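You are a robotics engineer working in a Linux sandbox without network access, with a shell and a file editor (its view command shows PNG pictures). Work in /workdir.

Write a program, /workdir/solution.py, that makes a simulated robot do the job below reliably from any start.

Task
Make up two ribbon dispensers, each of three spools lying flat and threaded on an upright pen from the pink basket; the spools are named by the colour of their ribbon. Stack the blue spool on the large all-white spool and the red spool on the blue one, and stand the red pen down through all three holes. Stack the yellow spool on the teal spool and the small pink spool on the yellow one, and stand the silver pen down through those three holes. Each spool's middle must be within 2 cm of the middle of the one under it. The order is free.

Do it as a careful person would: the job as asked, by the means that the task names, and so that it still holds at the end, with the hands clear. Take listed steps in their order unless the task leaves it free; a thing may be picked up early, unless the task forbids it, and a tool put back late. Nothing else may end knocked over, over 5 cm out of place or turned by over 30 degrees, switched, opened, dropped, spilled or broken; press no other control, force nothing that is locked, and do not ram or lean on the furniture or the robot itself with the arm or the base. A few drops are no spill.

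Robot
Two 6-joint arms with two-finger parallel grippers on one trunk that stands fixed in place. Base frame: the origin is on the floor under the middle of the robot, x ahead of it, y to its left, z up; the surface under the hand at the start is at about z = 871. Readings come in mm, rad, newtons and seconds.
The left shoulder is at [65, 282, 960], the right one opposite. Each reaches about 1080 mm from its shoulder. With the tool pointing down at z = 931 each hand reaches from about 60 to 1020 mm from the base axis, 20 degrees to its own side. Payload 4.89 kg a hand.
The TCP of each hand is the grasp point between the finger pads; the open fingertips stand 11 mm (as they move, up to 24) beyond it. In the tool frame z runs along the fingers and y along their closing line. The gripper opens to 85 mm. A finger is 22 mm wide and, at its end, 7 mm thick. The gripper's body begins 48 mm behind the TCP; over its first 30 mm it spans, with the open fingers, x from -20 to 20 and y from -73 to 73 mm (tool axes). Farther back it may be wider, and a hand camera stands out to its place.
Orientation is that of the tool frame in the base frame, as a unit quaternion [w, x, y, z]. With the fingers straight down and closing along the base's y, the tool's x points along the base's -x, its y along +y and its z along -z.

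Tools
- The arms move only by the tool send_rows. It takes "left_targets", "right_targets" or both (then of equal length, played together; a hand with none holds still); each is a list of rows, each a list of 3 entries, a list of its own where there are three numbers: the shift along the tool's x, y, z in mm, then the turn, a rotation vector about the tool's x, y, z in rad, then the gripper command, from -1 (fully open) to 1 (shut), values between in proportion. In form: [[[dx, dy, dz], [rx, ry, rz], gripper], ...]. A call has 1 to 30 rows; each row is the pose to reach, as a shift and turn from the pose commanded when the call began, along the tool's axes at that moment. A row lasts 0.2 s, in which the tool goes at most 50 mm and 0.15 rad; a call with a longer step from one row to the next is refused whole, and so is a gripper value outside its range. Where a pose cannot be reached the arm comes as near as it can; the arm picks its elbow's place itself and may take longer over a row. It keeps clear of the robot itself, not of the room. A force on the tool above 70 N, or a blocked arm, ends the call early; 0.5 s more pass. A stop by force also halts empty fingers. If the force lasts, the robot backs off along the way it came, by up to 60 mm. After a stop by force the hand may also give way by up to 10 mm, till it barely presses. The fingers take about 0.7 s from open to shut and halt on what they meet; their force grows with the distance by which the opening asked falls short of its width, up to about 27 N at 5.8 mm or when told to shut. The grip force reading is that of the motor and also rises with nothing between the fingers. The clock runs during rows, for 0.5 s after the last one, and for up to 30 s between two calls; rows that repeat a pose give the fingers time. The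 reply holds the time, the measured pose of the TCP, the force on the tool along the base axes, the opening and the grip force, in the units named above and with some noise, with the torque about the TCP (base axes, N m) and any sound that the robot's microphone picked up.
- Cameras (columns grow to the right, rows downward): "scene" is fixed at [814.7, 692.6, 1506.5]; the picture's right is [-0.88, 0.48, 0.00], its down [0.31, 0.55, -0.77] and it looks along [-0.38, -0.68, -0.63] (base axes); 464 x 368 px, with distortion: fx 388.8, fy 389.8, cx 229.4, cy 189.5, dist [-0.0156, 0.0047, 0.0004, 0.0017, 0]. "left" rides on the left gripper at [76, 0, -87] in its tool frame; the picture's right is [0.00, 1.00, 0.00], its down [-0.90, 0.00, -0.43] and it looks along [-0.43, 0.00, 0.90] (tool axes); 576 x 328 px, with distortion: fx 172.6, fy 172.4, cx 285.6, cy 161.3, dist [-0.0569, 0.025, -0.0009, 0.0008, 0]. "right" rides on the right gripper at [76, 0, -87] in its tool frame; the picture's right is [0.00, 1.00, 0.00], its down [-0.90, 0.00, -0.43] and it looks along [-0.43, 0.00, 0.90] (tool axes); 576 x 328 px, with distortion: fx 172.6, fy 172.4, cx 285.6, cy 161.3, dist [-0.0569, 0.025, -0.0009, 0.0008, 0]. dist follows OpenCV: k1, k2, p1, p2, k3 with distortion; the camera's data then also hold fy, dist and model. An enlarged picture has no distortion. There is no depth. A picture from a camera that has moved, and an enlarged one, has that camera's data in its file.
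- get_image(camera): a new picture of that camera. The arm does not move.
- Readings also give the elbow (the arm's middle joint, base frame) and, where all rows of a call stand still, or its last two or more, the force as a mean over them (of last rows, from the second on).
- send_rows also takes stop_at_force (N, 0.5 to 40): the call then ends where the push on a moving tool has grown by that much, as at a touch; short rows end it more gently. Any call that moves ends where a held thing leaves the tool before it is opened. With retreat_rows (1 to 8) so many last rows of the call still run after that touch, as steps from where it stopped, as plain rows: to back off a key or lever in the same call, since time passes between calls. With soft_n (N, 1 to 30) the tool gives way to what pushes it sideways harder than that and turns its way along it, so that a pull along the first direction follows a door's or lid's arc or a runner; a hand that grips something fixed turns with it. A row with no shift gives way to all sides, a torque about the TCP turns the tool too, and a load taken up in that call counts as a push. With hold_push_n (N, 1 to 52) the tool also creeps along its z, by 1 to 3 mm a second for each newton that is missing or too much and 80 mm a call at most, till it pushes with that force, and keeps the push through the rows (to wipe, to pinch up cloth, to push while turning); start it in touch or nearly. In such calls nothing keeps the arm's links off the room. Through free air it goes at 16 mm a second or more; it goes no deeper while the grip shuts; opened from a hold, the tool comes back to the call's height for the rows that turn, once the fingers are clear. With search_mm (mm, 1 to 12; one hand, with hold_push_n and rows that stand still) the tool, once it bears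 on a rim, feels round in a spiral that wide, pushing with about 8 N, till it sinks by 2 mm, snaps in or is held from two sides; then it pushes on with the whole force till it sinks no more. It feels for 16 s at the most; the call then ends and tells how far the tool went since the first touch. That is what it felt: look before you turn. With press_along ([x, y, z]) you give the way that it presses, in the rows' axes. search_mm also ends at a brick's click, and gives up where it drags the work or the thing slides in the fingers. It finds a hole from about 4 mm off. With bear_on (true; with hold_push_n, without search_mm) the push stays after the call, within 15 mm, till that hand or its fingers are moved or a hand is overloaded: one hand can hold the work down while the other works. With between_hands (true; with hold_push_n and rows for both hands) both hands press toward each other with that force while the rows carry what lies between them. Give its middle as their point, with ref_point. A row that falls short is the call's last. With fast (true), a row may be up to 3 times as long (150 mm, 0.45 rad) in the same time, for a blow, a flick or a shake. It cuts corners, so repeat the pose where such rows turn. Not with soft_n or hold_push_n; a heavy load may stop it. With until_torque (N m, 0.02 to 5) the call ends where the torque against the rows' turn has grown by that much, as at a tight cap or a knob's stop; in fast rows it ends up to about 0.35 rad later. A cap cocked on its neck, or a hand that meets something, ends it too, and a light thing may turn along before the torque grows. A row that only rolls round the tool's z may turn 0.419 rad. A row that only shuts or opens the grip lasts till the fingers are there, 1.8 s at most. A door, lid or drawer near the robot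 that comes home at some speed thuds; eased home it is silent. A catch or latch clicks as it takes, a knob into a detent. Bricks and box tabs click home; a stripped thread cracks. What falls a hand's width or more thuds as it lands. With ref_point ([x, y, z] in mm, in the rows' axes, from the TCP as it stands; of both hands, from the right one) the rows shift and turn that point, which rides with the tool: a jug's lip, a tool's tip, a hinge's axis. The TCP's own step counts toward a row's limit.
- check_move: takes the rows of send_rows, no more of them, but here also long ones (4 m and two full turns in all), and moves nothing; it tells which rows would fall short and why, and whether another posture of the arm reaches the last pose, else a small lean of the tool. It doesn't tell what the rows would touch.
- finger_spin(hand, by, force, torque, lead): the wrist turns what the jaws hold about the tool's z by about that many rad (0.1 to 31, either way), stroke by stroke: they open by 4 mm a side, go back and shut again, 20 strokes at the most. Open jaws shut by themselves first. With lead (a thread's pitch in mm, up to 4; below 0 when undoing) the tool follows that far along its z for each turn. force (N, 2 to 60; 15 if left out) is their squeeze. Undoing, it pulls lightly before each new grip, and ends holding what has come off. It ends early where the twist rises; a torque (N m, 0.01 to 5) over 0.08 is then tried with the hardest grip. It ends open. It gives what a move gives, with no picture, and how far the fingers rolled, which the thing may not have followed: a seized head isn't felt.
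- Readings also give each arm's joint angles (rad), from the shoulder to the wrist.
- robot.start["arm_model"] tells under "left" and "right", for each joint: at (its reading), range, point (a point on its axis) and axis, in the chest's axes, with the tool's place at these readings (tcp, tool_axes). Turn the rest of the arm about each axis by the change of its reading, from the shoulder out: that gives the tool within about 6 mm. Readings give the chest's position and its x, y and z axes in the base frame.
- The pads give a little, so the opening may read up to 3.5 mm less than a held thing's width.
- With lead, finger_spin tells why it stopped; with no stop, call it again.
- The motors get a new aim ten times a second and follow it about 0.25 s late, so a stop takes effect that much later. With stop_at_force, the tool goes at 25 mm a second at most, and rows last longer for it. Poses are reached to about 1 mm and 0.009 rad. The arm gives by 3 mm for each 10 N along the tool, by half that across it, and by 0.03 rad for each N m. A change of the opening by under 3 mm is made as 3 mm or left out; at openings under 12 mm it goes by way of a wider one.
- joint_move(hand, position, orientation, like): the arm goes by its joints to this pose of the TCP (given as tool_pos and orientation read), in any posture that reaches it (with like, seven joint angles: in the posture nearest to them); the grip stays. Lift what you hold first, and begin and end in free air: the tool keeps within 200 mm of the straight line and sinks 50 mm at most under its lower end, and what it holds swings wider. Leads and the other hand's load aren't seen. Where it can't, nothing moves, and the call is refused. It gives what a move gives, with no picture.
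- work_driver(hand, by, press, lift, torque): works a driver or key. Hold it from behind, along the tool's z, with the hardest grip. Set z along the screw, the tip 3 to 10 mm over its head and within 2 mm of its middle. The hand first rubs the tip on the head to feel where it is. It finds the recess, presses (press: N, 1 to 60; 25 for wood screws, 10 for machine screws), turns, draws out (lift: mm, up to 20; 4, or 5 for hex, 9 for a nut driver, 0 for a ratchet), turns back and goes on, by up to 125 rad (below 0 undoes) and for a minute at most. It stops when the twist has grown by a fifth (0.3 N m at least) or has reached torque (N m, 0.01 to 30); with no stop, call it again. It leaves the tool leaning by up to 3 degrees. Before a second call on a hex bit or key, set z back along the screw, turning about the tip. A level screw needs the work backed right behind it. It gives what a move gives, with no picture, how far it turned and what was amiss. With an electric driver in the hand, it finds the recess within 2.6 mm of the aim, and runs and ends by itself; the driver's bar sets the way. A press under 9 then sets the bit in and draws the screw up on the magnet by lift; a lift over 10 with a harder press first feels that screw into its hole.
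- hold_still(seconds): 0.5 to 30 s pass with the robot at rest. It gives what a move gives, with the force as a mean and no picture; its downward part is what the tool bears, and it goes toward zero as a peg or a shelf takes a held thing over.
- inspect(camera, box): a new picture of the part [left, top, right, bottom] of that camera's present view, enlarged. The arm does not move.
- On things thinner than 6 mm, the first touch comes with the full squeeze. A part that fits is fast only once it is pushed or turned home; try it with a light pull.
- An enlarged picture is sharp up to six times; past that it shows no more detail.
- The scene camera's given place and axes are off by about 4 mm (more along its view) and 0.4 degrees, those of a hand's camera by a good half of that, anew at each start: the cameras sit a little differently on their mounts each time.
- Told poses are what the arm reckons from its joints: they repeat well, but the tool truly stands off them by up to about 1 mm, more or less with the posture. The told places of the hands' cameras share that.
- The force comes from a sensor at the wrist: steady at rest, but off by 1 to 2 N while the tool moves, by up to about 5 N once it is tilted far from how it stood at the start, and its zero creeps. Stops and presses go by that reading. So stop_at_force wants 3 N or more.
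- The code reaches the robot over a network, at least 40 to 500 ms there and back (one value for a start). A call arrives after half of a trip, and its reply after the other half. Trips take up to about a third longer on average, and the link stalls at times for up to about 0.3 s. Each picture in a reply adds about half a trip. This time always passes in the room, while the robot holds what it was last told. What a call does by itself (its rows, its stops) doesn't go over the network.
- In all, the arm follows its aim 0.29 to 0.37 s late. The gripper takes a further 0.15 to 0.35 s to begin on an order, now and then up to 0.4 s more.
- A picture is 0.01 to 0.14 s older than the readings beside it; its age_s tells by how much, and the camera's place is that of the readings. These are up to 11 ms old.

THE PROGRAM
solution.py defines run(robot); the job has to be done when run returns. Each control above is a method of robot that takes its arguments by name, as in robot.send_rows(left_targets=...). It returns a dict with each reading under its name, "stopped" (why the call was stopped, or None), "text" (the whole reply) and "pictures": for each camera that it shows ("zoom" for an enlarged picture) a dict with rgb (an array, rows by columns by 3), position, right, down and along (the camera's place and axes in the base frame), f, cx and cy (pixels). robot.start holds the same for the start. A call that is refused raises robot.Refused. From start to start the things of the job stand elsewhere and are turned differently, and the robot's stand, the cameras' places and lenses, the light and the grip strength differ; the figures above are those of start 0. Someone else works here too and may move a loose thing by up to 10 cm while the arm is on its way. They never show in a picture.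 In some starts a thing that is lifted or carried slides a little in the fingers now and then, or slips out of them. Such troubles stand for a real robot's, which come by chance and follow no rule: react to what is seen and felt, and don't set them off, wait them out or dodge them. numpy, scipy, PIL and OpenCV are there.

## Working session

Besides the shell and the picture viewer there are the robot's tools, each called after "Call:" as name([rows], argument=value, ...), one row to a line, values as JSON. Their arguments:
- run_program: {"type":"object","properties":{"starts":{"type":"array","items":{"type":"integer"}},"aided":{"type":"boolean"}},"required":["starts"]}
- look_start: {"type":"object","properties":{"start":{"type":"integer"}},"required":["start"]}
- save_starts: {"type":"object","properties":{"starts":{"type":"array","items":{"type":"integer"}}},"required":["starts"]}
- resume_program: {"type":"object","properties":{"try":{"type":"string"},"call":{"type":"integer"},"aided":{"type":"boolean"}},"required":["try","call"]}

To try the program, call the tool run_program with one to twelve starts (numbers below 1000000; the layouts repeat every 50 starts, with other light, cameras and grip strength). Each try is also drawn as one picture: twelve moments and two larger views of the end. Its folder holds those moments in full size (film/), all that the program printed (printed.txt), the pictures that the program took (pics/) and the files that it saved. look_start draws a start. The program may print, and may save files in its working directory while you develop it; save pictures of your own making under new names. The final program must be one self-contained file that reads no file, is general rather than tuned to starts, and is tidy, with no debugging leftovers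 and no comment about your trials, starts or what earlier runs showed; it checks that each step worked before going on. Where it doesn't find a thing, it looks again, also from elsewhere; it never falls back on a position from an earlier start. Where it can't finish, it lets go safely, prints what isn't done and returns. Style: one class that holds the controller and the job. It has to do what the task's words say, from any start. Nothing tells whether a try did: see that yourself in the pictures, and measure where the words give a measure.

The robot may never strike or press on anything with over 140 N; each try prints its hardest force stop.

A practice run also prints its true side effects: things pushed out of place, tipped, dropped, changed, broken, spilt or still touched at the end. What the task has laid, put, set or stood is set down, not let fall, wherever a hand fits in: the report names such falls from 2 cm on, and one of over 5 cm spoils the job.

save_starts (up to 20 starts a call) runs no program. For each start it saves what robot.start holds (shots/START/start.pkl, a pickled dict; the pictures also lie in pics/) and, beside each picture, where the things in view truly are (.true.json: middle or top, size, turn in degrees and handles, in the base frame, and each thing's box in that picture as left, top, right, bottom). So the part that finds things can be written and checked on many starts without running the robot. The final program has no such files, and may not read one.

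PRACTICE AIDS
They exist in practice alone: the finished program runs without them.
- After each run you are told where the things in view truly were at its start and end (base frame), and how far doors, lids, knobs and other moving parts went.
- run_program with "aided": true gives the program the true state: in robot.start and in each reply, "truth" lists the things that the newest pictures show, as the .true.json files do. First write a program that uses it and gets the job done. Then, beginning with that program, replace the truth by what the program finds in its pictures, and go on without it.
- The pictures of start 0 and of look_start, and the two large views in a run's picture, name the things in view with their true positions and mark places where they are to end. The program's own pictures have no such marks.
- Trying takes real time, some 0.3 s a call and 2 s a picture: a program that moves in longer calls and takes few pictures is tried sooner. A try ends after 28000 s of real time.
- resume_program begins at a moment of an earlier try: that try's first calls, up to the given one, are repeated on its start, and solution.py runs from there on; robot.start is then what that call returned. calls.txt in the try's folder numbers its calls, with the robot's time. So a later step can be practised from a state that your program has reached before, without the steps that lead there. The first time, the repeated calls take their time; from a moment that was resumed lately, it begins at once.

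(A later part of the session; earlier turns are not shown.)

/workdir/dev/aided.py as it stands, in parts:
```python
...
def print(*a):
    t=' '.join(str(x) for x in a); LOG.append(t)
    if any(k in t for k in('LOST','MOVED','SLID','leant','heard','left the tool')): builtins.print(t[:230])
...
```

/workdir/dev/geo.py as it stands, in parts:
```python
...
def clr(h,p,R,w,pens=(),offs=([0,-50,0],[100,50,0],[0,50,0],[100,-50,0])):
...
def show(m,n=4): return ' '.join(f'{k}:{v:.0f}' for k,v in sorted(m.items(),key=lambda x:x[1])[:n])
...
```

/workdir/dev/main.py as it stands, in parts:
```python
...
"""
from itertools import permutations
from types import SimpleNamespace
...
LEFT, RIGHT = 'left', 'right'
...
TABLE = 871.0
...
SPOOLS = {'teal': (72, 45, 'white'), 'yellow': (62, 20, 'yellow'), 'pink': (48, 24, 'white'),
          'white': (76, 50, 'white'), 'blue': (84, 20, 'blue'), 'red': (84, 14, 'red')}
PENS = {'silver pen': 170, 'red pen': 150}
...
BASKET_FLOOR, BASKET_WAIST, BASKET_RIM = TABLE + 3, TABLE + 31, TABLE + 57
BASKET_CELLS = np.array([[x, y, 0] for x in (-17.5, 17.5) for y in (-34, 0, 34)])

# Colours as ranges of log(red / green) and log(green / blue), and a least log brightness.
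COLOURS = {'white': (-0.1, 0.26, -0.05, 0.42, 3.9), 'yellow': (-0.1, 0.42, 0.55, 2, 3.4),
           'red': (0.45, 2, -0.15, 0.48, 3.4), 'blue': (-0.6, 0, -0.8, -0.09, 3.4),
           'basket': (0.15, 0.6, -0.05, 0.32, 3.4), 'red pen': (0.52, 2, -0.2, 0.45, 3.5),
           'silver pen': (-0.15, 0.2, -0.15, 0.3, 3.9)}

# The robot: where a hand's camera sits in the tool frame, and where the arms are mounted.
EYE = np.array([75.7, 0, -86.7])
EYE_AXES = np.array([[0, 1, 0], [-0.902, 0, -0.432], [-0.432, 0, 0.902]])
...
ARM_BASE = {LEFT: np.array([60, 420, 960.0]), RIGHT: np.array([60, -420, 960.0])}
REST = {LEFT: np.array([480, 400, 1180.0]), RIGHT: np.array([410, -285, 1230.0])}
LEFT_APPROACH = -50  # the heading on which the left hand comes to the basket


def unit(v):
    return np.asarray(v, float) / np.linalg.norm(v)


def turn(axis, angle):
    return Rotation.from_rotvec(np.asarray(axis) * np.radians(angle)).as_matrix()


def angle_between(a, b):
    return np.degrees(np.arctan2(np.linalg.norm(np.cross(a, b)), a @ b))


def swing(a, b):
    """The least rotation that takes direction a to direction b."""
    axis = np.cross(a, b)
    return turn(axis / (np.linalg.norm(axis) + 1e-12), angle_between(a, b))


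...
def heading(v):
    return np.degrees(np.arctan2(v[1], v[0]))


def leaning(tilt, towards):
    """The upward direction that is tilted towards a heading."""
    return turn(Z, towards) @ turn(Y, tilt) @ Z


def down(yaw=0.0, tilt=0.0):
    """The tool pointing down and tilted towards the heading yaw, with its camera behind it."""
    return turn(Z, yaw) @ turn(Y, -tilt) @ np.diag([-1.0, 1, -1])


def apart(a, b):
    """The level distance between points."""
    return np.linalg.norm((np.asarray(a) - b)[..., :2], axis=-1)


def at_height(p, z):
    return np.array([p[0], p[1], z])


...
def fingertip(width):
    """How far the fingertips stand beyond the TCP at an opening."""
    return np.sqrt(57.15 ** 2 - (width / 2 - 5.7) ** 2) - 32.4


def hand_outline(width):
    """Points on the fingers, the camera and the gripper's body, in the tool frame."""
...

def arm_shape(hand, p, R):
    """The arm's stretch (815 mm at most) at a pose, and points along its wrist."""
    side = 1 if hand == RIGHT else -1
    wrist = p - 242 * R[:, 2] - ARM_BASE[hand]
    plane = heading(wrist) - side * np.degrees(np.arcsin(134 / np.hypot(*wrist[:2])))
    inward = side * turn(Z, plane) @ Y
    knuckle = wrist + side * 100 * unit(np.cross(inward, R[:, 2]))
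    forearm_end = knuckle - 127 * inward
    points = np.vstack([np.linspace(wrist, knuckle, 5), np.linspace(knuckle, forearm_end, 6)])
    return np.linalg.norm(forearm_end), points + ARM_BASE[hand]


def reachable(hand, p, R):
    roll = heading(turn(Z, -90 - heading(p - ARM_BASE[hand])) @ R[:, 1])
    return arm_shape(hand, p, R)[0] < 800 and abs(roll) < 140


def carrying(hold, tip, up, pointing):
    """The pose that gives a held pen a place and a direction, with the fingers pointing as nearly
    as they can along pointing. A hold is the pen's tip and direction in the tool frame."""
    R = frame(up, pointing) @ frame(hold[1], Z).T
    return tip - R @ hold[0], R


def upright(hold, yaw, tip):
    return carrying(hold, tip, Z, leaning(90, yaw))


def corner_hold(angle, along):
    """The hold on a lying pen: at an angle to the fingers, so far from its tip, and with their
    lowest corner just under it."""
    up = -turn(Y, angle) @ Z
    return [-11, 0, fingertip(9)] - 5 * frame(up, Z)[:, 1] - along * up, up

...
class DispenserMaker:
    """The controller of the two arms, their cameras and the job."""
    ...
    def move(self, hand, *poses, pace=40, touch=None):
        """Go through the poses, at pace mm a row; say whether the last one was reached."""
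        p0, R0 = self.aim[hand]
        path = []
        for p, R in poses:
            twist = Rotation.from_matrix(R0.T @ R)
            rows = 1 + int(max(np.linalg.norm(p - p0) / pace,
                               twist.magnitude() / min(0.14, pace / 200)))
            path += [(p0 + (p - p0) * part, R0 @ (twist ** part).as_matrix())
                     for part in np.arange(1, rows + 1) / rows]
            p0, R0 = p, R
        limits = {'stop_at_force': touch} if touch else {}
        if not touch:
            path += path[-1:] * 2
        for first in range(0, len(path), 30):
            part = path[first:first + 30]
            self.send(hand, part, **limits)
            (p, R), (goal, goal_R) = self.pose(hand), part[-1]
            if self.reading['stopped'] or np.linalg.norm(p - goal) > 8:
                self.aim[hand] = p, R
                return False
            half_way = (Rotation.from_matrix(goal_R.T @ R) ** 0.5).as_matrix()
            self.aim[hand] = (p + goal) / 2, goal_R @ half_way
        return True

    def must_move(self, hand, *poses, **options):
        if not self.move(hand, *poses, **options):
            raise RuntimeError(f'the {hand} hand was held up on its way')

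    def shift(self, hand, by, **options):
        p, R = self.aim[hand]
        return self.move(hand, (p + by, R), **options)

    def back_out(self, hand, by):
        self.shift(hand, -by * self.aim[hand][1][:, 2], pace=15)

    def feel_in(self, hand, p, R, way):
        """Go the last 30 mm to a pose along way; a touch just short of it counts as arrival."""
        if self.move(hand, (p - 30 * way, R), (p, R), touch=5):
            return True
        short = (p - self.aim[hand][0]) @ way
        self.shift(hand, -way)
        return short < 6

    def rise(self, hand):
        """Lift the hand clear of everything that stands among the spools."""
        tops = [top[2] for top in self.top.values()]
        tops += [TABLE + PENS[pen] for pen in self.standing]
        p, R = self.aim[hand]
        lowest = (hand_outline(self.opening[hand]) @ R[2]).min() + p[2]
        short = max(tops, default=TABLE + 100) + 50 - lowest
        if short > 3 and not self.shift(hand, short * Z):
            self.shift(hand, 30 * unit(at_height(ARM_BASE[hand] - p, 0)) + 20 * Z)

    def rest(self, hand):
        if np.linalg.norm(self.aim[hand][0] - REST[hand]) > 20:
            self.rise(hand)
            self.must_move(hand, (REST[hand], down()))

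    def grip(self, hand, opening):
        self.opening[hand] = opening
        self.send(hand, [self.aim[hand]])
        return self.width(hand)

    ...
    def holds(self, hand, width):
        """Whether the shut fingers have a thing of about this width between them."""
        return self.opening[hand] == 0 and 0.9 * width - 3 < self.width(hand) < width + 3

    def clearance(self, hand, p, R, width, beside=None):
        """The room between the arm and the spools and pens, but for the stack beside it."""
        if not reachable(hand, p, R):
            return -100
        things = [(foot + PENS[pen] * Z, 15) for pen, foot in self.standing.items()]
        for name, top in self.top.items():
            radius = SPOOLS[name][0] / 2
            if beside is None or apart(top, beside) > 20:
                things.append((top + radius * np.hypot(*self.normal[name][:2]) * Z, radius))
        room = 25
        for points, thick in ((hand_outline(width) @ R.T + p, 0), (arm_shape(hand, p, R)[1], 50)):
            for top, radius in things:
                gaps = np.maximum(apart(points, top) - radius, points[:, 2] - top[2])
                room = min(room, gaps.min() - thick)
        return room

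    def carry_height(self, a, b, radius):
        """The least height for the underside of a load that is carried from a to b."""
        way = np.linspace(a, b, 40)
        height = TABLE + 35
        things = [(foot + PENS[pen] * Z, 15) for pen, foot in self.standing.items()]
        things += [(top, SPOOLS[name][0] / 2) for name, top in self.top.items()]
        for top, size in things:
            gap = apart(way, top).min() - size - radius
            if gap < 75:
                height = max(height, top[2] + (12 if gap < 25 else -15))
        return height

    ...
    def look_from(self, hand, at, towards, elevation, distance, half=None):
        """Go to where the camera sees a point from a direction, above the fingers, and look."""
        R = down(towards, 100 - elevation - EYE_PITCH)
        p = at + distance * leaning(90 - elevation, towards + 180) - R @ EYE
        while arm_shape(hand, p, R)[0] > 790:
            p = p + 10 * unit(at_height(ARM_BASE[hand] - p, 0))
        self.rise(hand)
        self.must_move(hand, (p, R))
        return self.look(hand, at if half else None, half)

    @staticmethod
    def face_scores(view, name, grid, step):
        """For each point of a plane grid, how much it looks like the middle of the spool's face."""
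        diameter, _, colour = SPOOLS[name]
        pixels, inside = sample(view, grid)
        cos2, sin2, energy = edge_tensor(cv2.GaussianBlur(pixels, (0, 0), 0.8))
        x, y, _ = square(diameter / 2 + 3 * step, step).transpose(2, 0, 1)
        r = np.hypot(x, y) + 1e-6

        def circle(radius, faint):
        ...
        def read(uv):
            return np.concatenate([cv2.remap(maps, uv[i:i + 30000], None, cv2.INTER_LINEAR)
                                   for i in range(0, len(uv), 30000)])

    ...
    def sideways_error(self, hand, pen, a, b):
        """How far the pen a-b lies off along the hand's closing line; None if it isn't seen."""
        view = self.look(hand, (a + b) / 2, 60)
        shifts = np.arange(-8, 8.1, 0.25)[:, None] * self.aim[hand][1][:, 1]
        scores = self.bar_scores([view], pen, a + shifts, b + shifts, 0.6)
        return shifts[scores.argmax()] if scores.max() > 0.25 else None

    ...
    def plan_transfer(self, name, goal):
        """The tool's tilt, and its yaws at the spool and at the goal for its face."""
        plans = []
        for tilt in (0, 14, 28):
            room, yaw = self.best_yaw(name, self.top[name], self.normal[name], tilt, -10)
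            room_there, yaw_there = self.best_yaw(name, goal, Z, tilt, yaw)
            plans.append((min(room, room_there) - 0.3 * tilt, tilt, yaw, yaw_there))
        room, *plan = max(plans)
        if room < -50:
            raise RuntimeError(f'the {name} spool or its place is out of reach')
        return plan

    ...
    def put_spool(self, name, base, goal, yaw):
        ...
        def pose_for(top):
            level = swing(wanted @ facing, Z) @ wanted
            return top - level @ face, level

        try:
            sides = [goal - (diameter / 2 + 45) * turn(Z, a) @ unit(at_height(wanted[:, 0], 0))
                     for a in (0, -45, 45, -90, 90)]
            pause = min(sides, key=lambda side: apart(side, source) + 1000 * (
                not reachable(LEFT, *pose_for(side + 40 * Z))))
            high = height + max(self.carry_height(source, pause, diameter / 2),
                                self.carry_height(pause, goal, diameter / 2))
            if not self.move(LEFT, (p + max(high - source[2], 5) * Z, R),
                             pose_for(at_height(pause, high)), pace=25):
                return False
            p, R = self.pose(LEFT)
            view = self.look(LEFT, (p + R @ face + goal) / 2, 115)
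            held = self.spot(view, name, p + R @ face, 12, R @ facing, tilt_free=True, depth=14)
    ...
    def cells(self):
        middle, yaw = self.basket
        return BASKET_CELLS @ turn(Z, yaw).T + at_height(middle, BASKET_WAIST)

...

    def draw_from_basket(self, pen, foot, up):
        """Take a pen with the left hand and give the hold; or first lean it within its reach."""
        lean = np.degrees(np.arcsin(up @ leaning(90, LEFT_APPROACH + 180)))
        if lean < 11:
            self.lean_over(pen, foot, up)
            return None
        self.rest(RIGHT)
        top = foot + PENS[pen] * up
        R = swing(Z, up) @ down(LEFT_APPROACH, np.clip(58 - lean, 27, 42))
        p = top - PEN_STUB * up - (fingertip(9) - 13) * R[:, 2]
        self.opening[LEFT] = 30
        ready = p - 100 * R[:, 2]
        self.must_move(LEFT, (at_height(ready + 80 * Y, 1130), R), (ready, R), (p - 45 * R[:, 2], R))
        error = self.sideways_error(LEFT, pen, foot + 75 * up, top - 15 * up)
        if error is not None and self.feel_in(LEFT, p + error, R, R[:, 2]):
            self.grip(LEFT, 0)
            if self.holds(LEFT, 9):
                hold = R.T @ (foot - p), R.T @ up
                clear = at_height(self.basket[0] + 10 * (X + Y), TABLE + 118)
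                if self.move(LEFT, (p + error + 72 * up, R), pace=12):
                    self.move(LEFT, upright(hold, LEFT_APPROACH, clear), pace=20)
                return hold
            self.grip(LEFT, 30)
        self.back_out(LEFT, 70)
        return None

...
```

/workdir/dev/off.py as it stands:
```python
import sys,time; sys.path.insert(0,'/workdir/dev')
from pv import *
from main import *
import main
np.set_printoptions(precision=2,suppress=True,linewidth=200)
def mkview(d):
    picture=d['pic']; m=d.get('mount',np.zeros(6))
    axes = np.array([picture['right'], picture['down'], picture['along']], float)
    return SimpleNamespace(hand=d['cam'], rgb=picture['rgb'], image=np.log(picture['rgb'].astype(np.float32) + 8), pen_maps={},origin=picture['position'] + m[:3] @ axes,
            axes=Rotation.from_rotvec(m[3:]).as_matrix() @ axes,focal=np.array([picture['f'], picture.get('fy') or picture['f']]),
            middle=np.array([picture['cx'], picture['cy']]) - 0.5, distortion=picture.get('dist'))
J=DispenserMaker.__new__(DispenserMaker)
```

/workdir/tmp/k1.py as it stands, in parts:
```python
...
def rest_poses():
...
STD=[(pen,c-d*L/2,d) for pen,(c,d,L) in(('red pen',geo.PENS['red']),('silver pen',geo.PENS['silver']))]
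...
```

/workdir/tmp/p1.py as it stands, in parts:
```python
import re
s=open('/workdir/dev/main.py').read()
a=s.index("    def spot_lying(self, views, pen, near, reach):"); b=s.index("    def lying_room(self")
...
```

```bash
cd /workdir; cat > tmp/p2.py <<'E'
s=open('/workdir/dev/main.py').read()
def rep(a,b,n=1):
    global s
    assert s.count(a)==n,(s.count(a),a); s=s.replace(a,b)
def between(a,b,new):
    global s
    i=s.index(a); j=s.index(b,i); s=s[:i]+new+s[j:]
rep('''BASKET_CELLS = np.array([[x, y, 0] for x in (-17.5, 17.5) for y in (-34, 0, 34)])
''','''BASKET_CELLS = np.array([[x, y, 0] for x in (-17.5, 17.5) for y in (-34, 0, 34)])

# What hems the basket in, as upright rounded boxes: x and y from the basket's middle, the height,
# the corner radius and the half sides between the corners.
BASKET_NEIGHBOURS = np.array([
    [143, 5, 125, 87, 0, 0], [143, 5, 142, 80, 0, 0], [143, 5, 187, 67, 0, 0],  # button jar
    [-50, -202, 94, 20, 120, 100], [-50, -230, 242, 20, 120, 100],              # pile of books
    [-45, -225, 340, 40, 35, 100],                                              # bag on the pile
    [-73, 10, 104, 15, 0, 0], [0, 0, 57, 10, 28, 43]])                          # glue stick, basket
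''')
between('def arm_shape(','def carrying(','''def arm_shape(hand, p, R):
    """The arm's stretch (815 mm at most) at a pose, and points along its wrist and forearm."""
    side = 1 if hand == RIGHT else -1
    wrist = p - 242 * R[:, 2] - ARM_BASE[hand]
    plane = heading(wrist) - side * np.degrees(np.arcsin(134 / np.hypot(*wrist[:2])))
    inward = side * turn(Z, plane) @ Y
    knuckle = wrist + side * 100 * unit(np.cross(inward, R[:, 2]))
    forearm = knuckle - 127 * inward
    stretch = np.linalg.norm(forearm)
    bend = np.degrees(np.arccos(min(1, stretch / 817)))
    elbow = turn(side * inward, -bend) @ forearm * 425 / stretch
    joints = [wrist, knuckle, forearm, (forearm + elbow) / 2]
    points = np.vstack([np.linspace(a, b, 7) for a, b in zip(joints, joints[1:])])
    return stretch, points + ARM_BASE[hand]


def wrist_roll(hand, p, R):
    """How far the last joint is turned from the middle of its range (175 at most)."""
    return heading(turn(Z, -90 - heading(p - ARM_BASE[hand])) @ R[:, 1])


def reachable(hand, p, R):
    return arm_shape(hand, p, R)[0] < 805 and abs(wrist_roll(hand, p, R)) < 140


def within_reach(hand, p, R):
    """The pose, drawn in towards the arm's base if the arm can't stretch so far."""
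    while arm_shape(hand, p, R)[0] > 790:
        p = p + 5 * unit(at_height(ARM_BASE[hand] - p, 0))
    return p, R


''')
rep('''            twist = Rotation.from_matrix(R0.T @ R)
            rows = 1 + int(max(np.linalg.norm(p - p0) / pace,
                               twist.magnitude() / min(0.14, pace / 200)))
            path += [(p0 + (p - p0) * part, R0 @ (twist ** part).as_matrix())
                     for part in np.arange(1, rows + 1) / rows]
''','''            twist = Rotation.from_matrix(R0.T @ R).as_rotvec()
            yaws = [heading(q - ARM_BASE[hand]) + wrist_roll(hand, q, Q)
                    for q, Q in ((p0, R0), (p, R))]
            if abs(yaws[1] - yaws[0]) > 180:  # the wrist has to go the long way round
                twist -= 2 * np.pi * unit(twist)
            rows = 1 + int(max(np.linalg.norm(p - p0) / pace,
                               np.linalg.norm(twist) / min(0.14, pace / 200)))
            path += [(p0 + (p - p0) * part, R0 @ Rotation.from_rotvec(twist * part).as_matrix())
                     for part in np.arange(1, rows + 1) / rows]
''')
between('''        if short > 3 and not self.shift''','''    def rest(''','''        if short > 3:
            self.move(hand, (p + min(short, 20) * Z, R), within_reach(hand, p + short * Z, R))

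''')
between('''    def clearance(self''','''    def carry_height''','''    def clearance(self, hand, p, R, width, beside=None):
        """The room between the arm and the things it knows, but for the stack beside it."""
        if not reachable(hand, p, R):
            return -100
        things = [[*foot[:2], PENS[pen], 15, 0, 0] for pen, foot in self.standing.items()]
        for name, top in self.top.items():
            radius = SPOOLS[name][0] / 2
            if beside is None or apart(top, beside) > 20:
                height = top[2] - TABLE + radius * np.hypot(*self.normal[name][:2])
                things.append([*top[:2], height, radius, 0, 0])
        if self.basket:
            things.extend(BASKET_NEIGHBOURS + [*self.basket[0][:2], 0, 0, 0, 0])
        things = np.reshape(things, (-1, 1, 6))
        room = 25
        for points, thick in ((hand_outline(width) @ R.T + p, 0), (arm_shape(hand, p, R)[1], 45)):
            level = np.maximum(abs(points[:, :2] - things[..., :2]) - things[..., 4:], 0)
            gaps = np.maximum(np.linalg.norm(level, axis=-1) - things[..., 3],
                              points[:, 2] - TABLE - things[..., 2])
            room = (gaps - thick).min(initial=room)
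        return room

''')
rep('''        while arm_shape(hand, p, R)[0] > 790:
            p = p + 10 * unit(at_height(ARM_BASE[hand] - p, 0))
        self.rise(hand)
        self.must_move(hand, (p, R))
''','''        self.rise(hand)
        self.must_move(hand, within_reach(hand, p, R))
''')
between('''    @staticmethod
    def pinch_pose''','''    def draw_from_basket''','''    def lean_way(self, p, R, waist, held):
        """The poses that swing a pinched pen about its waist till it leans towards the left hand."""
        cell = min(self.cells(), key=lambda middle: apart(middle, waist))
        way = []
        for part, lift in ((0.1, 10), (0.25, 14), (0.5, 14), (0.75, 12), (1, 2)):
            direction = unit(held + (leaning(15, 105) - held) * part)
            pivot = waist + (cell - waist) * min(1, 2 * part) + lift * direction
            Q = swing(held, direction)
            way.append((pivot + Q @ (p - waist), Q @ R))
        return way

    def plan_pinch(self, top, up, waist):
        """The roomiest way for the right hand to nip the top of a leaning pen: the pose, the
        opening and the pen's direction once held. Wide fingers may keep to one side of it; they
        draw it out as they shut, in a plane that holds its waist."""
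        nip = top - 15 * up
        plans = []
        for yaw, tilt, aside, edge in product(range(-135, 46, 15), (-14, 0, 14, 28),
                                              (0, -9, 9, -18, 18), (0, 6.5)):
            _, across, along = (waist - nip) @ down(yaw, tilt)
            roll = np.arcsin(aside / np.hypot(across, along)) - np.arctan2(across, along)
            R = down(yaw, tilt) @ turn(X, np.degrees(roll))
            width = 22 + 2.25 * abs(aside)
            p = nip + R @ [edge, aside, 1 - fingertip(width)]
            held = unit(nip + aside * R[:, 1] - waist)
            slant = -np.degrees(np.arcsin(held @ R[:, 0]))
            if -5 < slant < (24 if edge else 45):
                poses = [(p, R), (p - 40 * R[:, 2], R)]
                room = min([self.clearance(RIGHT, *pose, width) for pose in poses]
                           + [self.clearance(RIGHT, *pose, 9) + 4
                              for pose in self.lean_way(p, R, waist, held)[::2]])
                merit = min(room, 8) + 0.1 * room - 0.05 * abs(aside) - 0.3 * edge
                plans.append((merit, p, R, width, held))
        merit, *plan = max(plans, key=lambda plan: plan[0])
        if merit < -6:
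            raise RuntimeError('there is no room to take hold of the pen in the basket')
        return plan

    def lean_over(self, pen, foot, up):
        """With the right hand, lean a pen in its cell towards the left hand."""
        top = foot + PENS[pen] * up
        waist = foot + up * (BASKET_WAIST - foot[2]) / up[2]
        p, R, self.opening[RIGHT], held = self.plan_pinch(top, up, waist)
        self.must_move(RIGHT, (p + [-20, 70, 70], R), (p - 40 * R[:, 2], R))
        error = self.sideways_error(RIGHT, pen, top - 70 * up, top - 5 * up)
        if error is not None and self.feel_in(RIGHT, p + error, R, R[:, 2]):
            self.grip(RIGHT, 0)
            if self.holds(RIGHT, 9):
                self.move(RIGHT, *((q + error, Q) for q, Q in self.lean_way(p, R, waist, held)),
                          pace=10)
            self.grip(RIGHT, 25 if self.holds(RIGHT, 9) else 35)
        self.back_out(RIGHT, 45)
        self.shift(RIGHT, np.array([-15, 40, 50]))

''')
rep('from itertools import permutations','from itertools import permutations, product')
open('/workdir/dev/main.py','w').write(s)
E
python tmp/p2.py; cat > tmp/k2.py <<'E'
from k1 import *
J.standing={}; J.top={}; J.normal={}
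for i,(pen,foot,up) in enumerate(STD+rest_poses()):
  if i>1 and i%2!=int(sys.argv[1]): continue
  for off in (([0,-50,0],[100,50,0],[100,-50,0],[0,50,0]) if i<2 else ([50,0,0],)):
    off=np.array(off); J.basket=(np.array([645,-290,926.])+off,-3)
    top=foot+PENS[pen]*up; waist=foot+up*(BASKET_WAIST-foot[2])/up[2]
    lean=np.degrees(np.arcsin(up@leaning(90,LEFT_APPROACH+180)))
    if lean<11:
        t0=time.time()
        try: p,R,w,held=J.plan_pinch(top+off,up,waist+off)
        except RuntimeError as e: print(pen[:3],np.round(foot[:2]-[645,-290]),heading(up),e); continue
        o={}
        for q,Q,ww in [(p,R,w),(p-40*R[:,2],R,w),(p+[-20,70,70],R,w),(p+[-10,35,35]-20*R[:,2],R,w)]+[(*x,9) for x in J.lean_way(p,R,waist+off,held)]:
            for k,v in geo.clr('right',q-off,Q,ww,offs=[off]).items(): o[k]=min(o.get(k,99),v)
        print(pen[:3],np.round(foot[:2]-[645,-290]),'t%.0f az%.0f'%(angle_between(up,Z),heading(up)),off[:2],'yaw %.0f tilt %.0f w %.0f'%(heading(R[:,1])-90,angle_between(R[:,2],-Z),w),np.round(R.T@(top+off-15*up-p)),'model %.0f'%J.clearance('right',p,R,w),geo.show(o,3),'%.1fs'%(time.time()-t0),flush=True)
E
(dev/py tmp/k2.py 0 > tmp/o0.txt &  dev/py tmp/k2.py 1 > tmp/o1.txt; wait); cat tmp/o0.txt; tail -n +9 tmp/o1.txt
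```

```text
red [11.  7.] t20 az3 [  0 -50] yaw -1 tilt 14 w 42 [-6.  9. 22.] model 3 hand-jar:-5 arm-bag:-1 pad-jar:3 2.1s
red [11.  7.] t20 az3 [100  50] yaw 0 tilt 4 w 42 [-6.  9. 22.] model 3 arm-bag:-11 pad-jar:4 hand-jar:7 1.8s
red [11.  7.] t20 az3 [100 -50] yaw -1 tilt 14 w 42 [-6.  9. 22.] model 3 hand-jar:-5 arm-bag:-1 pad-jar:3 1.9s
red [11.  7.] t20 az3 [ 0 50] yaw 0 tilt 4 w 42 [-6.  9. 22.] model 3 arm-bag:-12 pad-jar:4 hand-jar:7 2.1s
sil [ 12. -24.] t28 az-54 [  0 -50] yaw -111 tilt 28 w 22 [-0. -0. 24.] model 8 hand-jar:4 hand-pile:10 pad-pile:10 2.0s
sil [ 12. -24.] t28 az-54 [100  50] yaw -120 tilt 18 w 62 [-0. 18. 18.] model -2 hand-bag:-13 hand-pile:-6 pad-pile:2 1.8s
sil [ 12. -24.] t28 az-54 [100 -50] yaw -109 tilt 21 w 62 [ 0. 18. 18.] model 9 hand-bag:8 pad-pile:10 reach:10 2.0s
sil [ 12. -24.] t28 az-54 [ 0 50] yaw -111 tilt 28 w 22 [-0. -0. 24.] model 8 hand-jar:4 hand-pile:10 pad-pile:10 2.1s
sil [-35. -40.] t32 az36 [50  0] yaw 5 tilt 23 w 22 [ 0. -0. 24.] model 14 hand-jar:13 pad-jar:21 arm-bag:23 1.5s
sil [-32. -18.] t32 az-54 [50  0] yaw -111 tilt 28 w 42 [ 0.  9. 22.] model -4 hand-bag:-5 hand-pile:-3 pad-pile:8 1.9s
sil [-10. -22.] t32 az-144 [50  0] yaw -80 tilt 37 w 42 [ 0.  9. 22.] model 5 hand-bag:6 hand-pile:19 pad-pile:22 1.6s
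sil [-30.  -6.] t32 az36 [50  0] yaw -6 tilt 27 w 22 [-0.  0. 24.] model 17 arm-bag:23 pad-jar:25 hand-jar:30 1.5s
sil [-26.  15.] t32 az-54 [50  0] yaw -76 tilt 14 w 62 [-0. 18. 18.] model 3 hand-bag:1 arm-bag:8 hand-jar:14 1.9s
sil [-5. 12.] t32 az-144 [50  0] yaw -72 tilt 44 w 22 [ 0. -0. 24.] model 25 pad-glue:33 hand-bag:45 pad-pile:49 1.6s
sil [-25.  27.] t32 az36 [50  0] yaw -39 tilt 35 w 22 [ 0. -0. 24.] model 25 reach:26 pad-jar:30 hand-jar:51 1.4s
sil [-21.  49.] t32 az-54 [50  0] yaw -4 tilt 22 w 62 [ -0. -18.  18.] model 5 hand-bag:4 arm-bag:10 hand-pile:14 1.8s
sil [ 1. 45.] t32 az-144 [50  0] yaw -120 tilt 14 w 22 [ 0. -0. 24.] model 25 pad-glue:27 hand-jar:30 hand-bag:41 1.5s
sil [ -1. -45.] t29 az36 [50  0] yaw 9 tilt 28 w 62 [ -0. -18.  18.] model 2 arm-bag:-22 pad-jar:-0 hand-jar:10 1.6s
sil [  3. -24.] t32 az-54 [50  0] yaw -110 tilt 24 w 62 [-0. 18. 18.] model 1 hand-pile:0 pad-pile:2 hand-bag:6 1.8s
sil [ 25. -27.] t32 az-144 [50  0] yaw -95 tilt 38 w 62 [ 0. 18. 18.] model -3 hand-bag:1 pad-pile:12 arm-bag:15 1.8s
sil [  5. -12.] t29 az36 [50  0] yaw -8 tilt 34 w 62 [  0. -18.  18.] model 3 pad-jar:2 hand-jar:11 arm-bag:29 1.8s
sil [ 8. 10.] t32 az-54 [50  0] yaw -105 tilt 21 w 42 [ 0.  9. 22.] model -4 hand-jar:-3 pad-jar:1 hand-pile:6 1.9s
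sil [30.  6.] t32 az-144 [50  0] yaw -99 tilt 28 w 22 [ 0. -0. 24.] model 25 arm-bag:19 hand-bag:26 hand-jar:30 1.6s
sil [10. 22.] t32 az36 [50  0] yaw -26 tilt 36 w 62 [-0. 18. 18.] model 8 pad-jar:11 hand-jar:28 arm-bag:59 1.4s
sil [13. 43.] t32 az-54 [50  0] yaw 10 tilt 25 w 62 [ -0. -18.  18.] model -1 hand-bag:-9 hand-jar:-8 pad-jar:-1 1.8s
sil [35. 40.] t32 az-144 [50  0] yaw -105 tilt 21 w 22 [-0.  0. 24.] model 24 pad-glue:28 arm-bag:30 hand-jar:30 1.5s
red [-35. -40.] t32 az36 [50  0] yaw -8 tilt 33 w 42 [ 0. -9. 22.] model 21 arm-bag:11 pad-jar:21 pad-glue:32 1.5s
red [-32. -18.] t32 az-54 [50  0] yaw -94 tilt 22 w 42 [ 0.  9. 22.] model -4 hand-bag:-8 hand-jar:1 arm-bag:14 1.9s
red [-10. -22.] t32 az-144 [50  0] yaw -99 tilt 28 w 22 [-0.  0. 24.] model 8 hand-bag:7 arm-bag:15 pad-pile:23 1.6s
red [-30.  -6.] t32 az36 [50  0] yaw -15 tilt 26 w 22 [-0. -0. 24.] model 21 arm-bag:16 pad-jar:22 hand-jar:30 1.5s
red [-26.  15.] t32 az-54 [50  0] yaw -75 tilt 7 w 42 [ 0.  9. 22.] model -1 hand-bag:-10 arm-bag:4 hand-jar:7 1.8s
red [-5. 12.] t32 az-144 [50  0] yaw -72 tilt 44 w 22 [ 0. -0. 24.] model 19 pad-glue:18 hand-glue:32 pad-pile:44 1.5s
red [-25.  27.] t32 az36 [50  0] yaw -30 tilt 30 w 22 [-0. -0. 24.] model 25 reach:17 pad-jar:30 hand-jar:36 1.4s
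red [-21.  49.] t32 az-54 [50  0] yaw -31 tilt 14 w 62 [ -7. -18.  18.] model 3 hand-jar:3 hand-bag:3 pad-jar:11 1.8s
red [ 1. 45.] t32 az-144 [50  0] yaw -120 tilt 14 w 22 [ 0.  0. 24.] model 10 pad-glue:10 arm-bag:23 hand-jar:30 1.5s
red [ -1. -45.] t30 az36 [50  0] yaw 15 tilt 14 w 62 [-7. 18. 18.] model 1 hand-jar:-5 arm-bag:-3 pad-jar:3 1.5s
red [  3. -24.] -53.99999999999999 there is no room to take hold of the pen in the basket
red [ 25. -27.] t32 az-144 [50  0] yaw -95 tilt 40 w 62 [ 0. 18. 18.] model 4 pad-pile:6 hand-bag:14 arm-bag:15 1.6s
red [  5. -12.] t29 az36 [50  0] yaw -15 tilt 34 w 62 [ -7. -18.  18.] model 4 pad-jar:1 arm-bag:6 hand-jar:10 1.7s
red [ 8. 10.] t32 az-54 [50  0] yaw -120 tilt 19 w 62 [-0. 18. 18.] model -4 hand-bag:-2 hand-jar:-1 pad-jar:2 1.8s
red [30.  6.] t32 az-144 [50  0] yaw -56 tilt 45 w 22 [-0.  0. 24.] model 19 hand-bag:27 arm-pile:28 hand-glue:29 1.6s
red [10. 22.] t32 az36 [50  0] yaw -30 tilt 19 w 62 [-7. 18. 18.] model 6 pad-jar:8 hand-jar:16 arm-bag:29 1.4s
red [13. 43.] t32 az-54 [50  0] yaw -4 tilt 21 w 62 [ -6. -18.  18.] model 1 hand-jar:-6 pad-jar:2 arm-bag:11 1.8s
red [35. 40.] t32 az-144 [50  0] yaw -31 tilt 39 w 42 [-0. -9. 22.] model 18 pad-glue:22 arm-bag:25 hand-glue:28 1.5s
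```

```bash
cd /workdir; cat > tmp/ed.py <<'E'
s=open('/workdir/dev/main.py').read()
def rep(a,b,n=1):
    global s
    assert s.count(a)==n,(s.count(a),a); s=s.replace(a,b)
def between(a,b,new):
    global s
    i=s.index(a); j=s.index(b,i); s=s[:i]+new+s[j:]
def done():
    import ast; ast.parse(s); open('/workdir/dev/main.py','w').write(s)
E
cat > tmp/p3.py <<'E'
from ed import *
between('def reachable(','def within_reach','''def reach_left(hand, p, R):
    """How much farther the arm could stretch at a pose; far below zero if the wrist is wound up."""
    return 812 - arm_shape(hand, p, R)[0] if abs(wrist_roll(hand, p, R)) < 140 else -100


''')
rep("    while arm_shape(hand, p, R)[0] > 790:","    while arm_shape(hand, p, R)[0] > 795:")
rep('''        if not reachable(hand, p, R):
            return -100
''','')
rep('''        room = 25
''','''        room = min(25, 3 * reach_left(hand, p, R))
''')
rep('''                not reachable(LEFT, *pose_for(side + 40 * Z))))''','''                reach_left(LEFT, *pose_for(side + 40 * Z)) < 12))''')
rep("if room < -50:","if room < -30:")
between('''        nip = top - 15 * up
''','''    def lean_over''','''        nip = top - 15 * up
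        others = product(range(-135, 46, 15), (-14, 0, 14, 28), (0, -9, 9, -19, 19), (0, 7))
        plans = []
        for pinch in (*SURE_PINCHES, *others):
            yaw, tilt, aside, edge = pinch
            _, across, along = (waist - nip) @ down(yaw, tilt)
            roll = np.arcsin(aside / np.hypot(across, along)) - np.arctan2(across, along)
            R = down(yaw, tilt) @ turn(X, np.degrees(roll))
            width = 22 + 2.1 * abs(aside)
            p = nip + R @ [edge, aside, 1 - fingertip(width)]
            held = unit(nip + aside * R[:, 1] - waist)
            if -5 < -np.degrees(np.arcsin(held @ R[:, 0])) < (26 if edge else 45):
                room = min(self.clearance(RIGHT, p - back * R[:, 2], R, width) for back in (0, 40))
                room = min(room, *(self.clearance(RIGHT, *pose, 9) + 4
                                   for pose in self.lean_way(p, R, waist, held)[::2]))
                if pinch in SURE_PINCHES and room > -4:
                    return p, R, width, held
                merit = min(room, 8) + 0.1 * room - 0.05 * abs(aside) - 0.3 * edge
                plans.append((merit, p, R, width, held))
        merit, *plan = max(plans, key=lambda plan: plan[0])
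        if merit < -10:
            raise RuntimeError('there is no room to take hold of the pen in the basket')
        return plan

''')
rep('''LEFT_APPROACH = -50  # the heading on which the left hand comes to the basket
''','''LEFT_APPROACH = -50  # the heading on which the left hand comes to the basket

# A pinch is the right hand's yaw and tilt, and how far it keeps aside of a pen and behind it.
# These two suit a pen that leans on the jar and one that leans between the jar and the books.
SURE_PINCHES = ((-1, 0, 0, 7), (-104, 14, 19, 0))
''')
done()
E
dev/py tmp/p3.py; cat > tmp/k3.py <<'E'
from k1 import *
import main_v2
J.standing={}; J.top={}; J.normal={}
g=np.random.default_rng(0)
for i,(pen,foot,up) in enumerate(STD):
  for off in ([0,-50,0],[100,50,0],[100,-50,0],[0,50,0]):
    off=np.array(off); J.basket=(np.array([645,-290,926.])+off,-3)
    top=foot+PENS[pen]*up; waist=foot+up*(BASKET_WAIST-foot[2])/up[2]
    for nm,(p,R,w,held) in (('old',main_v2.DispenserMaker.pinch_pose(top+off,up,waist+off)),('new',J.plan_pinch(top+off,up,waist+off))):
        o={}
        for q,Q,ww in [(p,R,w),(p-40*R[:,2],R,w),(p+[-20,70,70],R,w),(p+[-10,35,35]-20*R[:,2],R,w)]+[(*x,9) for x in J.lean_way(p,R,waist+off,held)]:
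            for k,v in geo.clr('right',q-off,Q,ww,offs=[off]).items(): o[k]=min(o.get(k,99),v)
        print(nm,pen[:3],off[:2],p-off,'yaw %.0f tilt %.0f w %.0f'%(heading(R[:,1])-90,angle_between(R[:,2],-Z),w),'model',np.round([J.clearance('right',p-b*R[:,2],R,w) for b in(0,40)]+[J.clearance('right',*x,9)+4 for x in J.lean_way(p,R,waist+off,held)[::2]]),geo.show(o,3))
E
dev/py tmp/k3.py
```

```text
old red [  0 -50] [ 694.13 -280.18 1024.66] yaw -1 tilt 2 w 22 model [ 3. 17.  8. -0. 29.] arm-bag:1 pad-jar:3 hand-jar:9
new red [  0 -50] [ 695.5  -280.21 1026.88] yaw -1 tilt 1 w 22 model [ 2. 15.  7.  5. 29.] arm-bag:3 pad-jar:3 hand-jar:8
old red [100  50] [ 694.13 -280.18 1024.66] yaw -1 tilt 2 w 22 model [ 3. 17.  8.  2. 29.] arm-bag:-13 pad-jar:3 hand-jar:9
new red [100  50] [ 695.5  -280.21 1026.88] yaw -1 tilt 1 w 22 model [ 2. 15.  7.  7. 28.] arm-bag:-11 pad-jar:3 hand-jar:8
old red [100 -50] [ 694.13 -280.18 1024.66] yaw -1 tilt 2 w 22 model [ 3. 17.  8. -0. 29.] arm-bag:1 pad-jar:3 hand-jar:9
new red [100 -50] [ 695.5  -280.21 1026.88] yaw -1 tilt 1 w 22 model [ 2. 15.  7.  5. 29.] pad-jar:3 arm-bag:4 hand-jar:8
old red [ 0 50] [ 694.13 -280.18 1024.66] yaw -1 tilt 2 w 22 model [ 3. 17.  8.  2. 25.] arm-bag:-15 pad-jar:3 hand-jar:9
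new red [ 0 50] [ 695.5  -280.21 1026.88] yaw -1 tilt 1 w 22 model [ 2. 15.  7.  7. 22.] arm-bag:-12 pad-jar:3 hand-jar:8
old sil [  0 -50] [ 687.88 -364.39 1035.21] yaw -108 tilt 20 w 62 model [ 8. 11. 12. 15. 15.] hand-bag:6 hand-jar:10 pad-pile:10
new sil [  0 -50] [ 711.38 -370.08 1034.48] yaw -111 tilt 28 w 22 model [ 8. 10. 13.  8. 13.] hand-jar:4 hand-pile:10 pad-pile:10
old sil [100  50] [ 687.88 -364.39 1035.21] yaw -108 tilt 20 w 62 model [ 8.  5. 12. 15. 15.] reach:3 hand-bag:6 hand-jar:10
new sil [100  50] [ 692.8  -359.98 1036.49] yaw -120 tilt 17 w 62 model [-1.  8.  2. 16. 19.] hand-bag:-7 hand-pile:-1 pad-pile:9
old sil [100 -50] [ 687.88 -364.39 1035.21] yaw -108 tilt 20 w 62 model [ 8. 11. 12. 15. 15.] hand-bag:6 hand-jar:10 pad-pile:10
new sil [100 -50] [ 688.6  -363.75 1035.33] yaw -109 tilt 20 w 62 model [ 9. 11. 12. 15. 14.] hand-bag:7 pad-pile:10 hand-jar:10
old sil [ 0 50] [ 687.88 -364.39 1035.21] yaw -108 tilt 20 w 62 model [ 8. 11. 12. 15. 15.] hand-bag:6 hand-jar:10 pad-pile:10
new sil [ 0 50] [ 711.38 -370.08 1034.48] yaw -111 tilt 28 w 22 model [ 8. 10. 13.  8. 13.] hand-jar:4 hand-pile:10 pad-pile:10
```

```bash
cd /workdir; grep -n "def plan_pinch" -A32 dev/main.py; grep -n "SURE" dev/main.py; cat > tmp/k4.py <<'E'
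from k1 import *
J.standing={}; J.top={}; J.normal={}
pen,foot,up=STD[1]; off=np.array([0,-50,0]); J.basket=(np.array([645,-290,926.])+off,-3)
top=foot+PENS[pen]*up+off; waist=foot+up*(BASKET_WAIST-foot[2])/up[2]+off
old=J.clearance; n=[0]
def c(*a):
    r=old(*a); n[0]+=1
    if n[0]<12: print(a[1],a[3],r)
    return r
J.clearance=c
print(J.plan_pinch(top,up,waist))
E
dev/py tmp/k4.py
```

```text
915:    def plan_pinch(self, top, up, waist):
916-        """The roomiest way for the right hand to nip the top of a leaning pen: the pose, the
917-        opening and the pen's direction once held. Wide fingers may keep to one side of it; they
918-        draw it out as they shut, in a plane that holds its waist."""
919-        nip = top - 15 * up
920-        others = product(range(-135, 46, 15), (-14, 0, 14, 28), (0, -9, 9, -19, 19), (0, 7))
921-        plans = []
922-        for pinch in (*SURE_PINCHES, *others):
923-            yaw, tilt, aside, edge = pinch
924-            _, across, along = (waist - nip) @ down(yaw, tilt)
925-            roll = np.arcsin(aside / np.hypot(across, along)) - np.arctan2(across, along)
926-            R = down(yaw, tilt) @ turn(X, np.degrees(roll))
927-            width = 22 + 2.1 * abs(aside)
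928-            p = nip + R @ [edge, aside, 1 - fingertip(width)]
929-            held = unit(nip + aside * R[:, 1] - waist)
930-            if -5 < -np.degrees(np.arcsin(held @ R[:, 0])) < (26 if edge else 45):
931-                room = min(self.clearance(RIGHT, p - back * R[:, 2], R, width) for back in (0, 40))
932-                room = min(room, *(self.clearance(RIGHT, *pose, 9) + 4
933-                                   for pose in self.lean_way(p, R, waist, held)[::2]))
934-                if pinch in SURE_PINCHES and room > -4:
935-                    return p, R, width, held
936-                merit = min(room, 8) + 0.1 * room - 0.05 * abs(aside) - 0.3 * edge
937-                plans.append((merit, p, R, width, held))
938-        merit, *plan = max(plans, key=lambda plan: plan[0])
939-        if merit < -10:
940-            raise RuntimeError('there is no room to take hold of the pen in the basket')
941-        return plan
942-
943-    def lean_over(self, pen, foot, up):
944-        """With the right hand, lean a pen in its cell towards the left hand."""
945-        top = foot + PENS[pen] * up
946-        waist = foot + up * (BASKET_WAIST - foot[2]) / up[2]
947-        p, R, self.opening[RIGHT], held = self.plan_pinch(top, up, waist)
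53:SURE_PINCHES = ((-1, 0, 0, 7), (-104, 14, 19, 0))
922:        for pinch in (*SURE_PINCHES, *others):
934:                if pinch in SURE_PINCHES and room > -4:
[ 693.3  -431.52 1035.45] 22.0 -40.0
[ 693.02 -447.1  1072.29] 22.0 -40.0
[ 690.56 -426.55 1048.63] 9 -40.0
[ 665.63 -386.73 1063.21] 9 -36.56131399450203
[ 637.36 -338.55 1045.41] 9 25.0
[ 725.71 -427.82 1017.55] 61.9 -6.514582089648684
[ 749.75 -425.62 1049.44] 61.9 -36.51644150186053
[ 723.41 -423.62 1031.86] 9 5.561497916988628
[ 692.89 -382.31 1053.26] 9 -2.0702186598954313
[ 655.11 -331.22 1037.91] 9 6.57823837484348
[ 708.19 -430.22 1034.61] 22.0 -11.47719289224733
[array([ 711.38, -420.08, 1034.48]), array([[ 0.25,  0.85, -0.46],
       [ 0.94, -0.33, -0.1 ],
       [-0.24, -0.41, -0.88]]), 22.0, array([ 0.28, -0.38,  0.88])]
```

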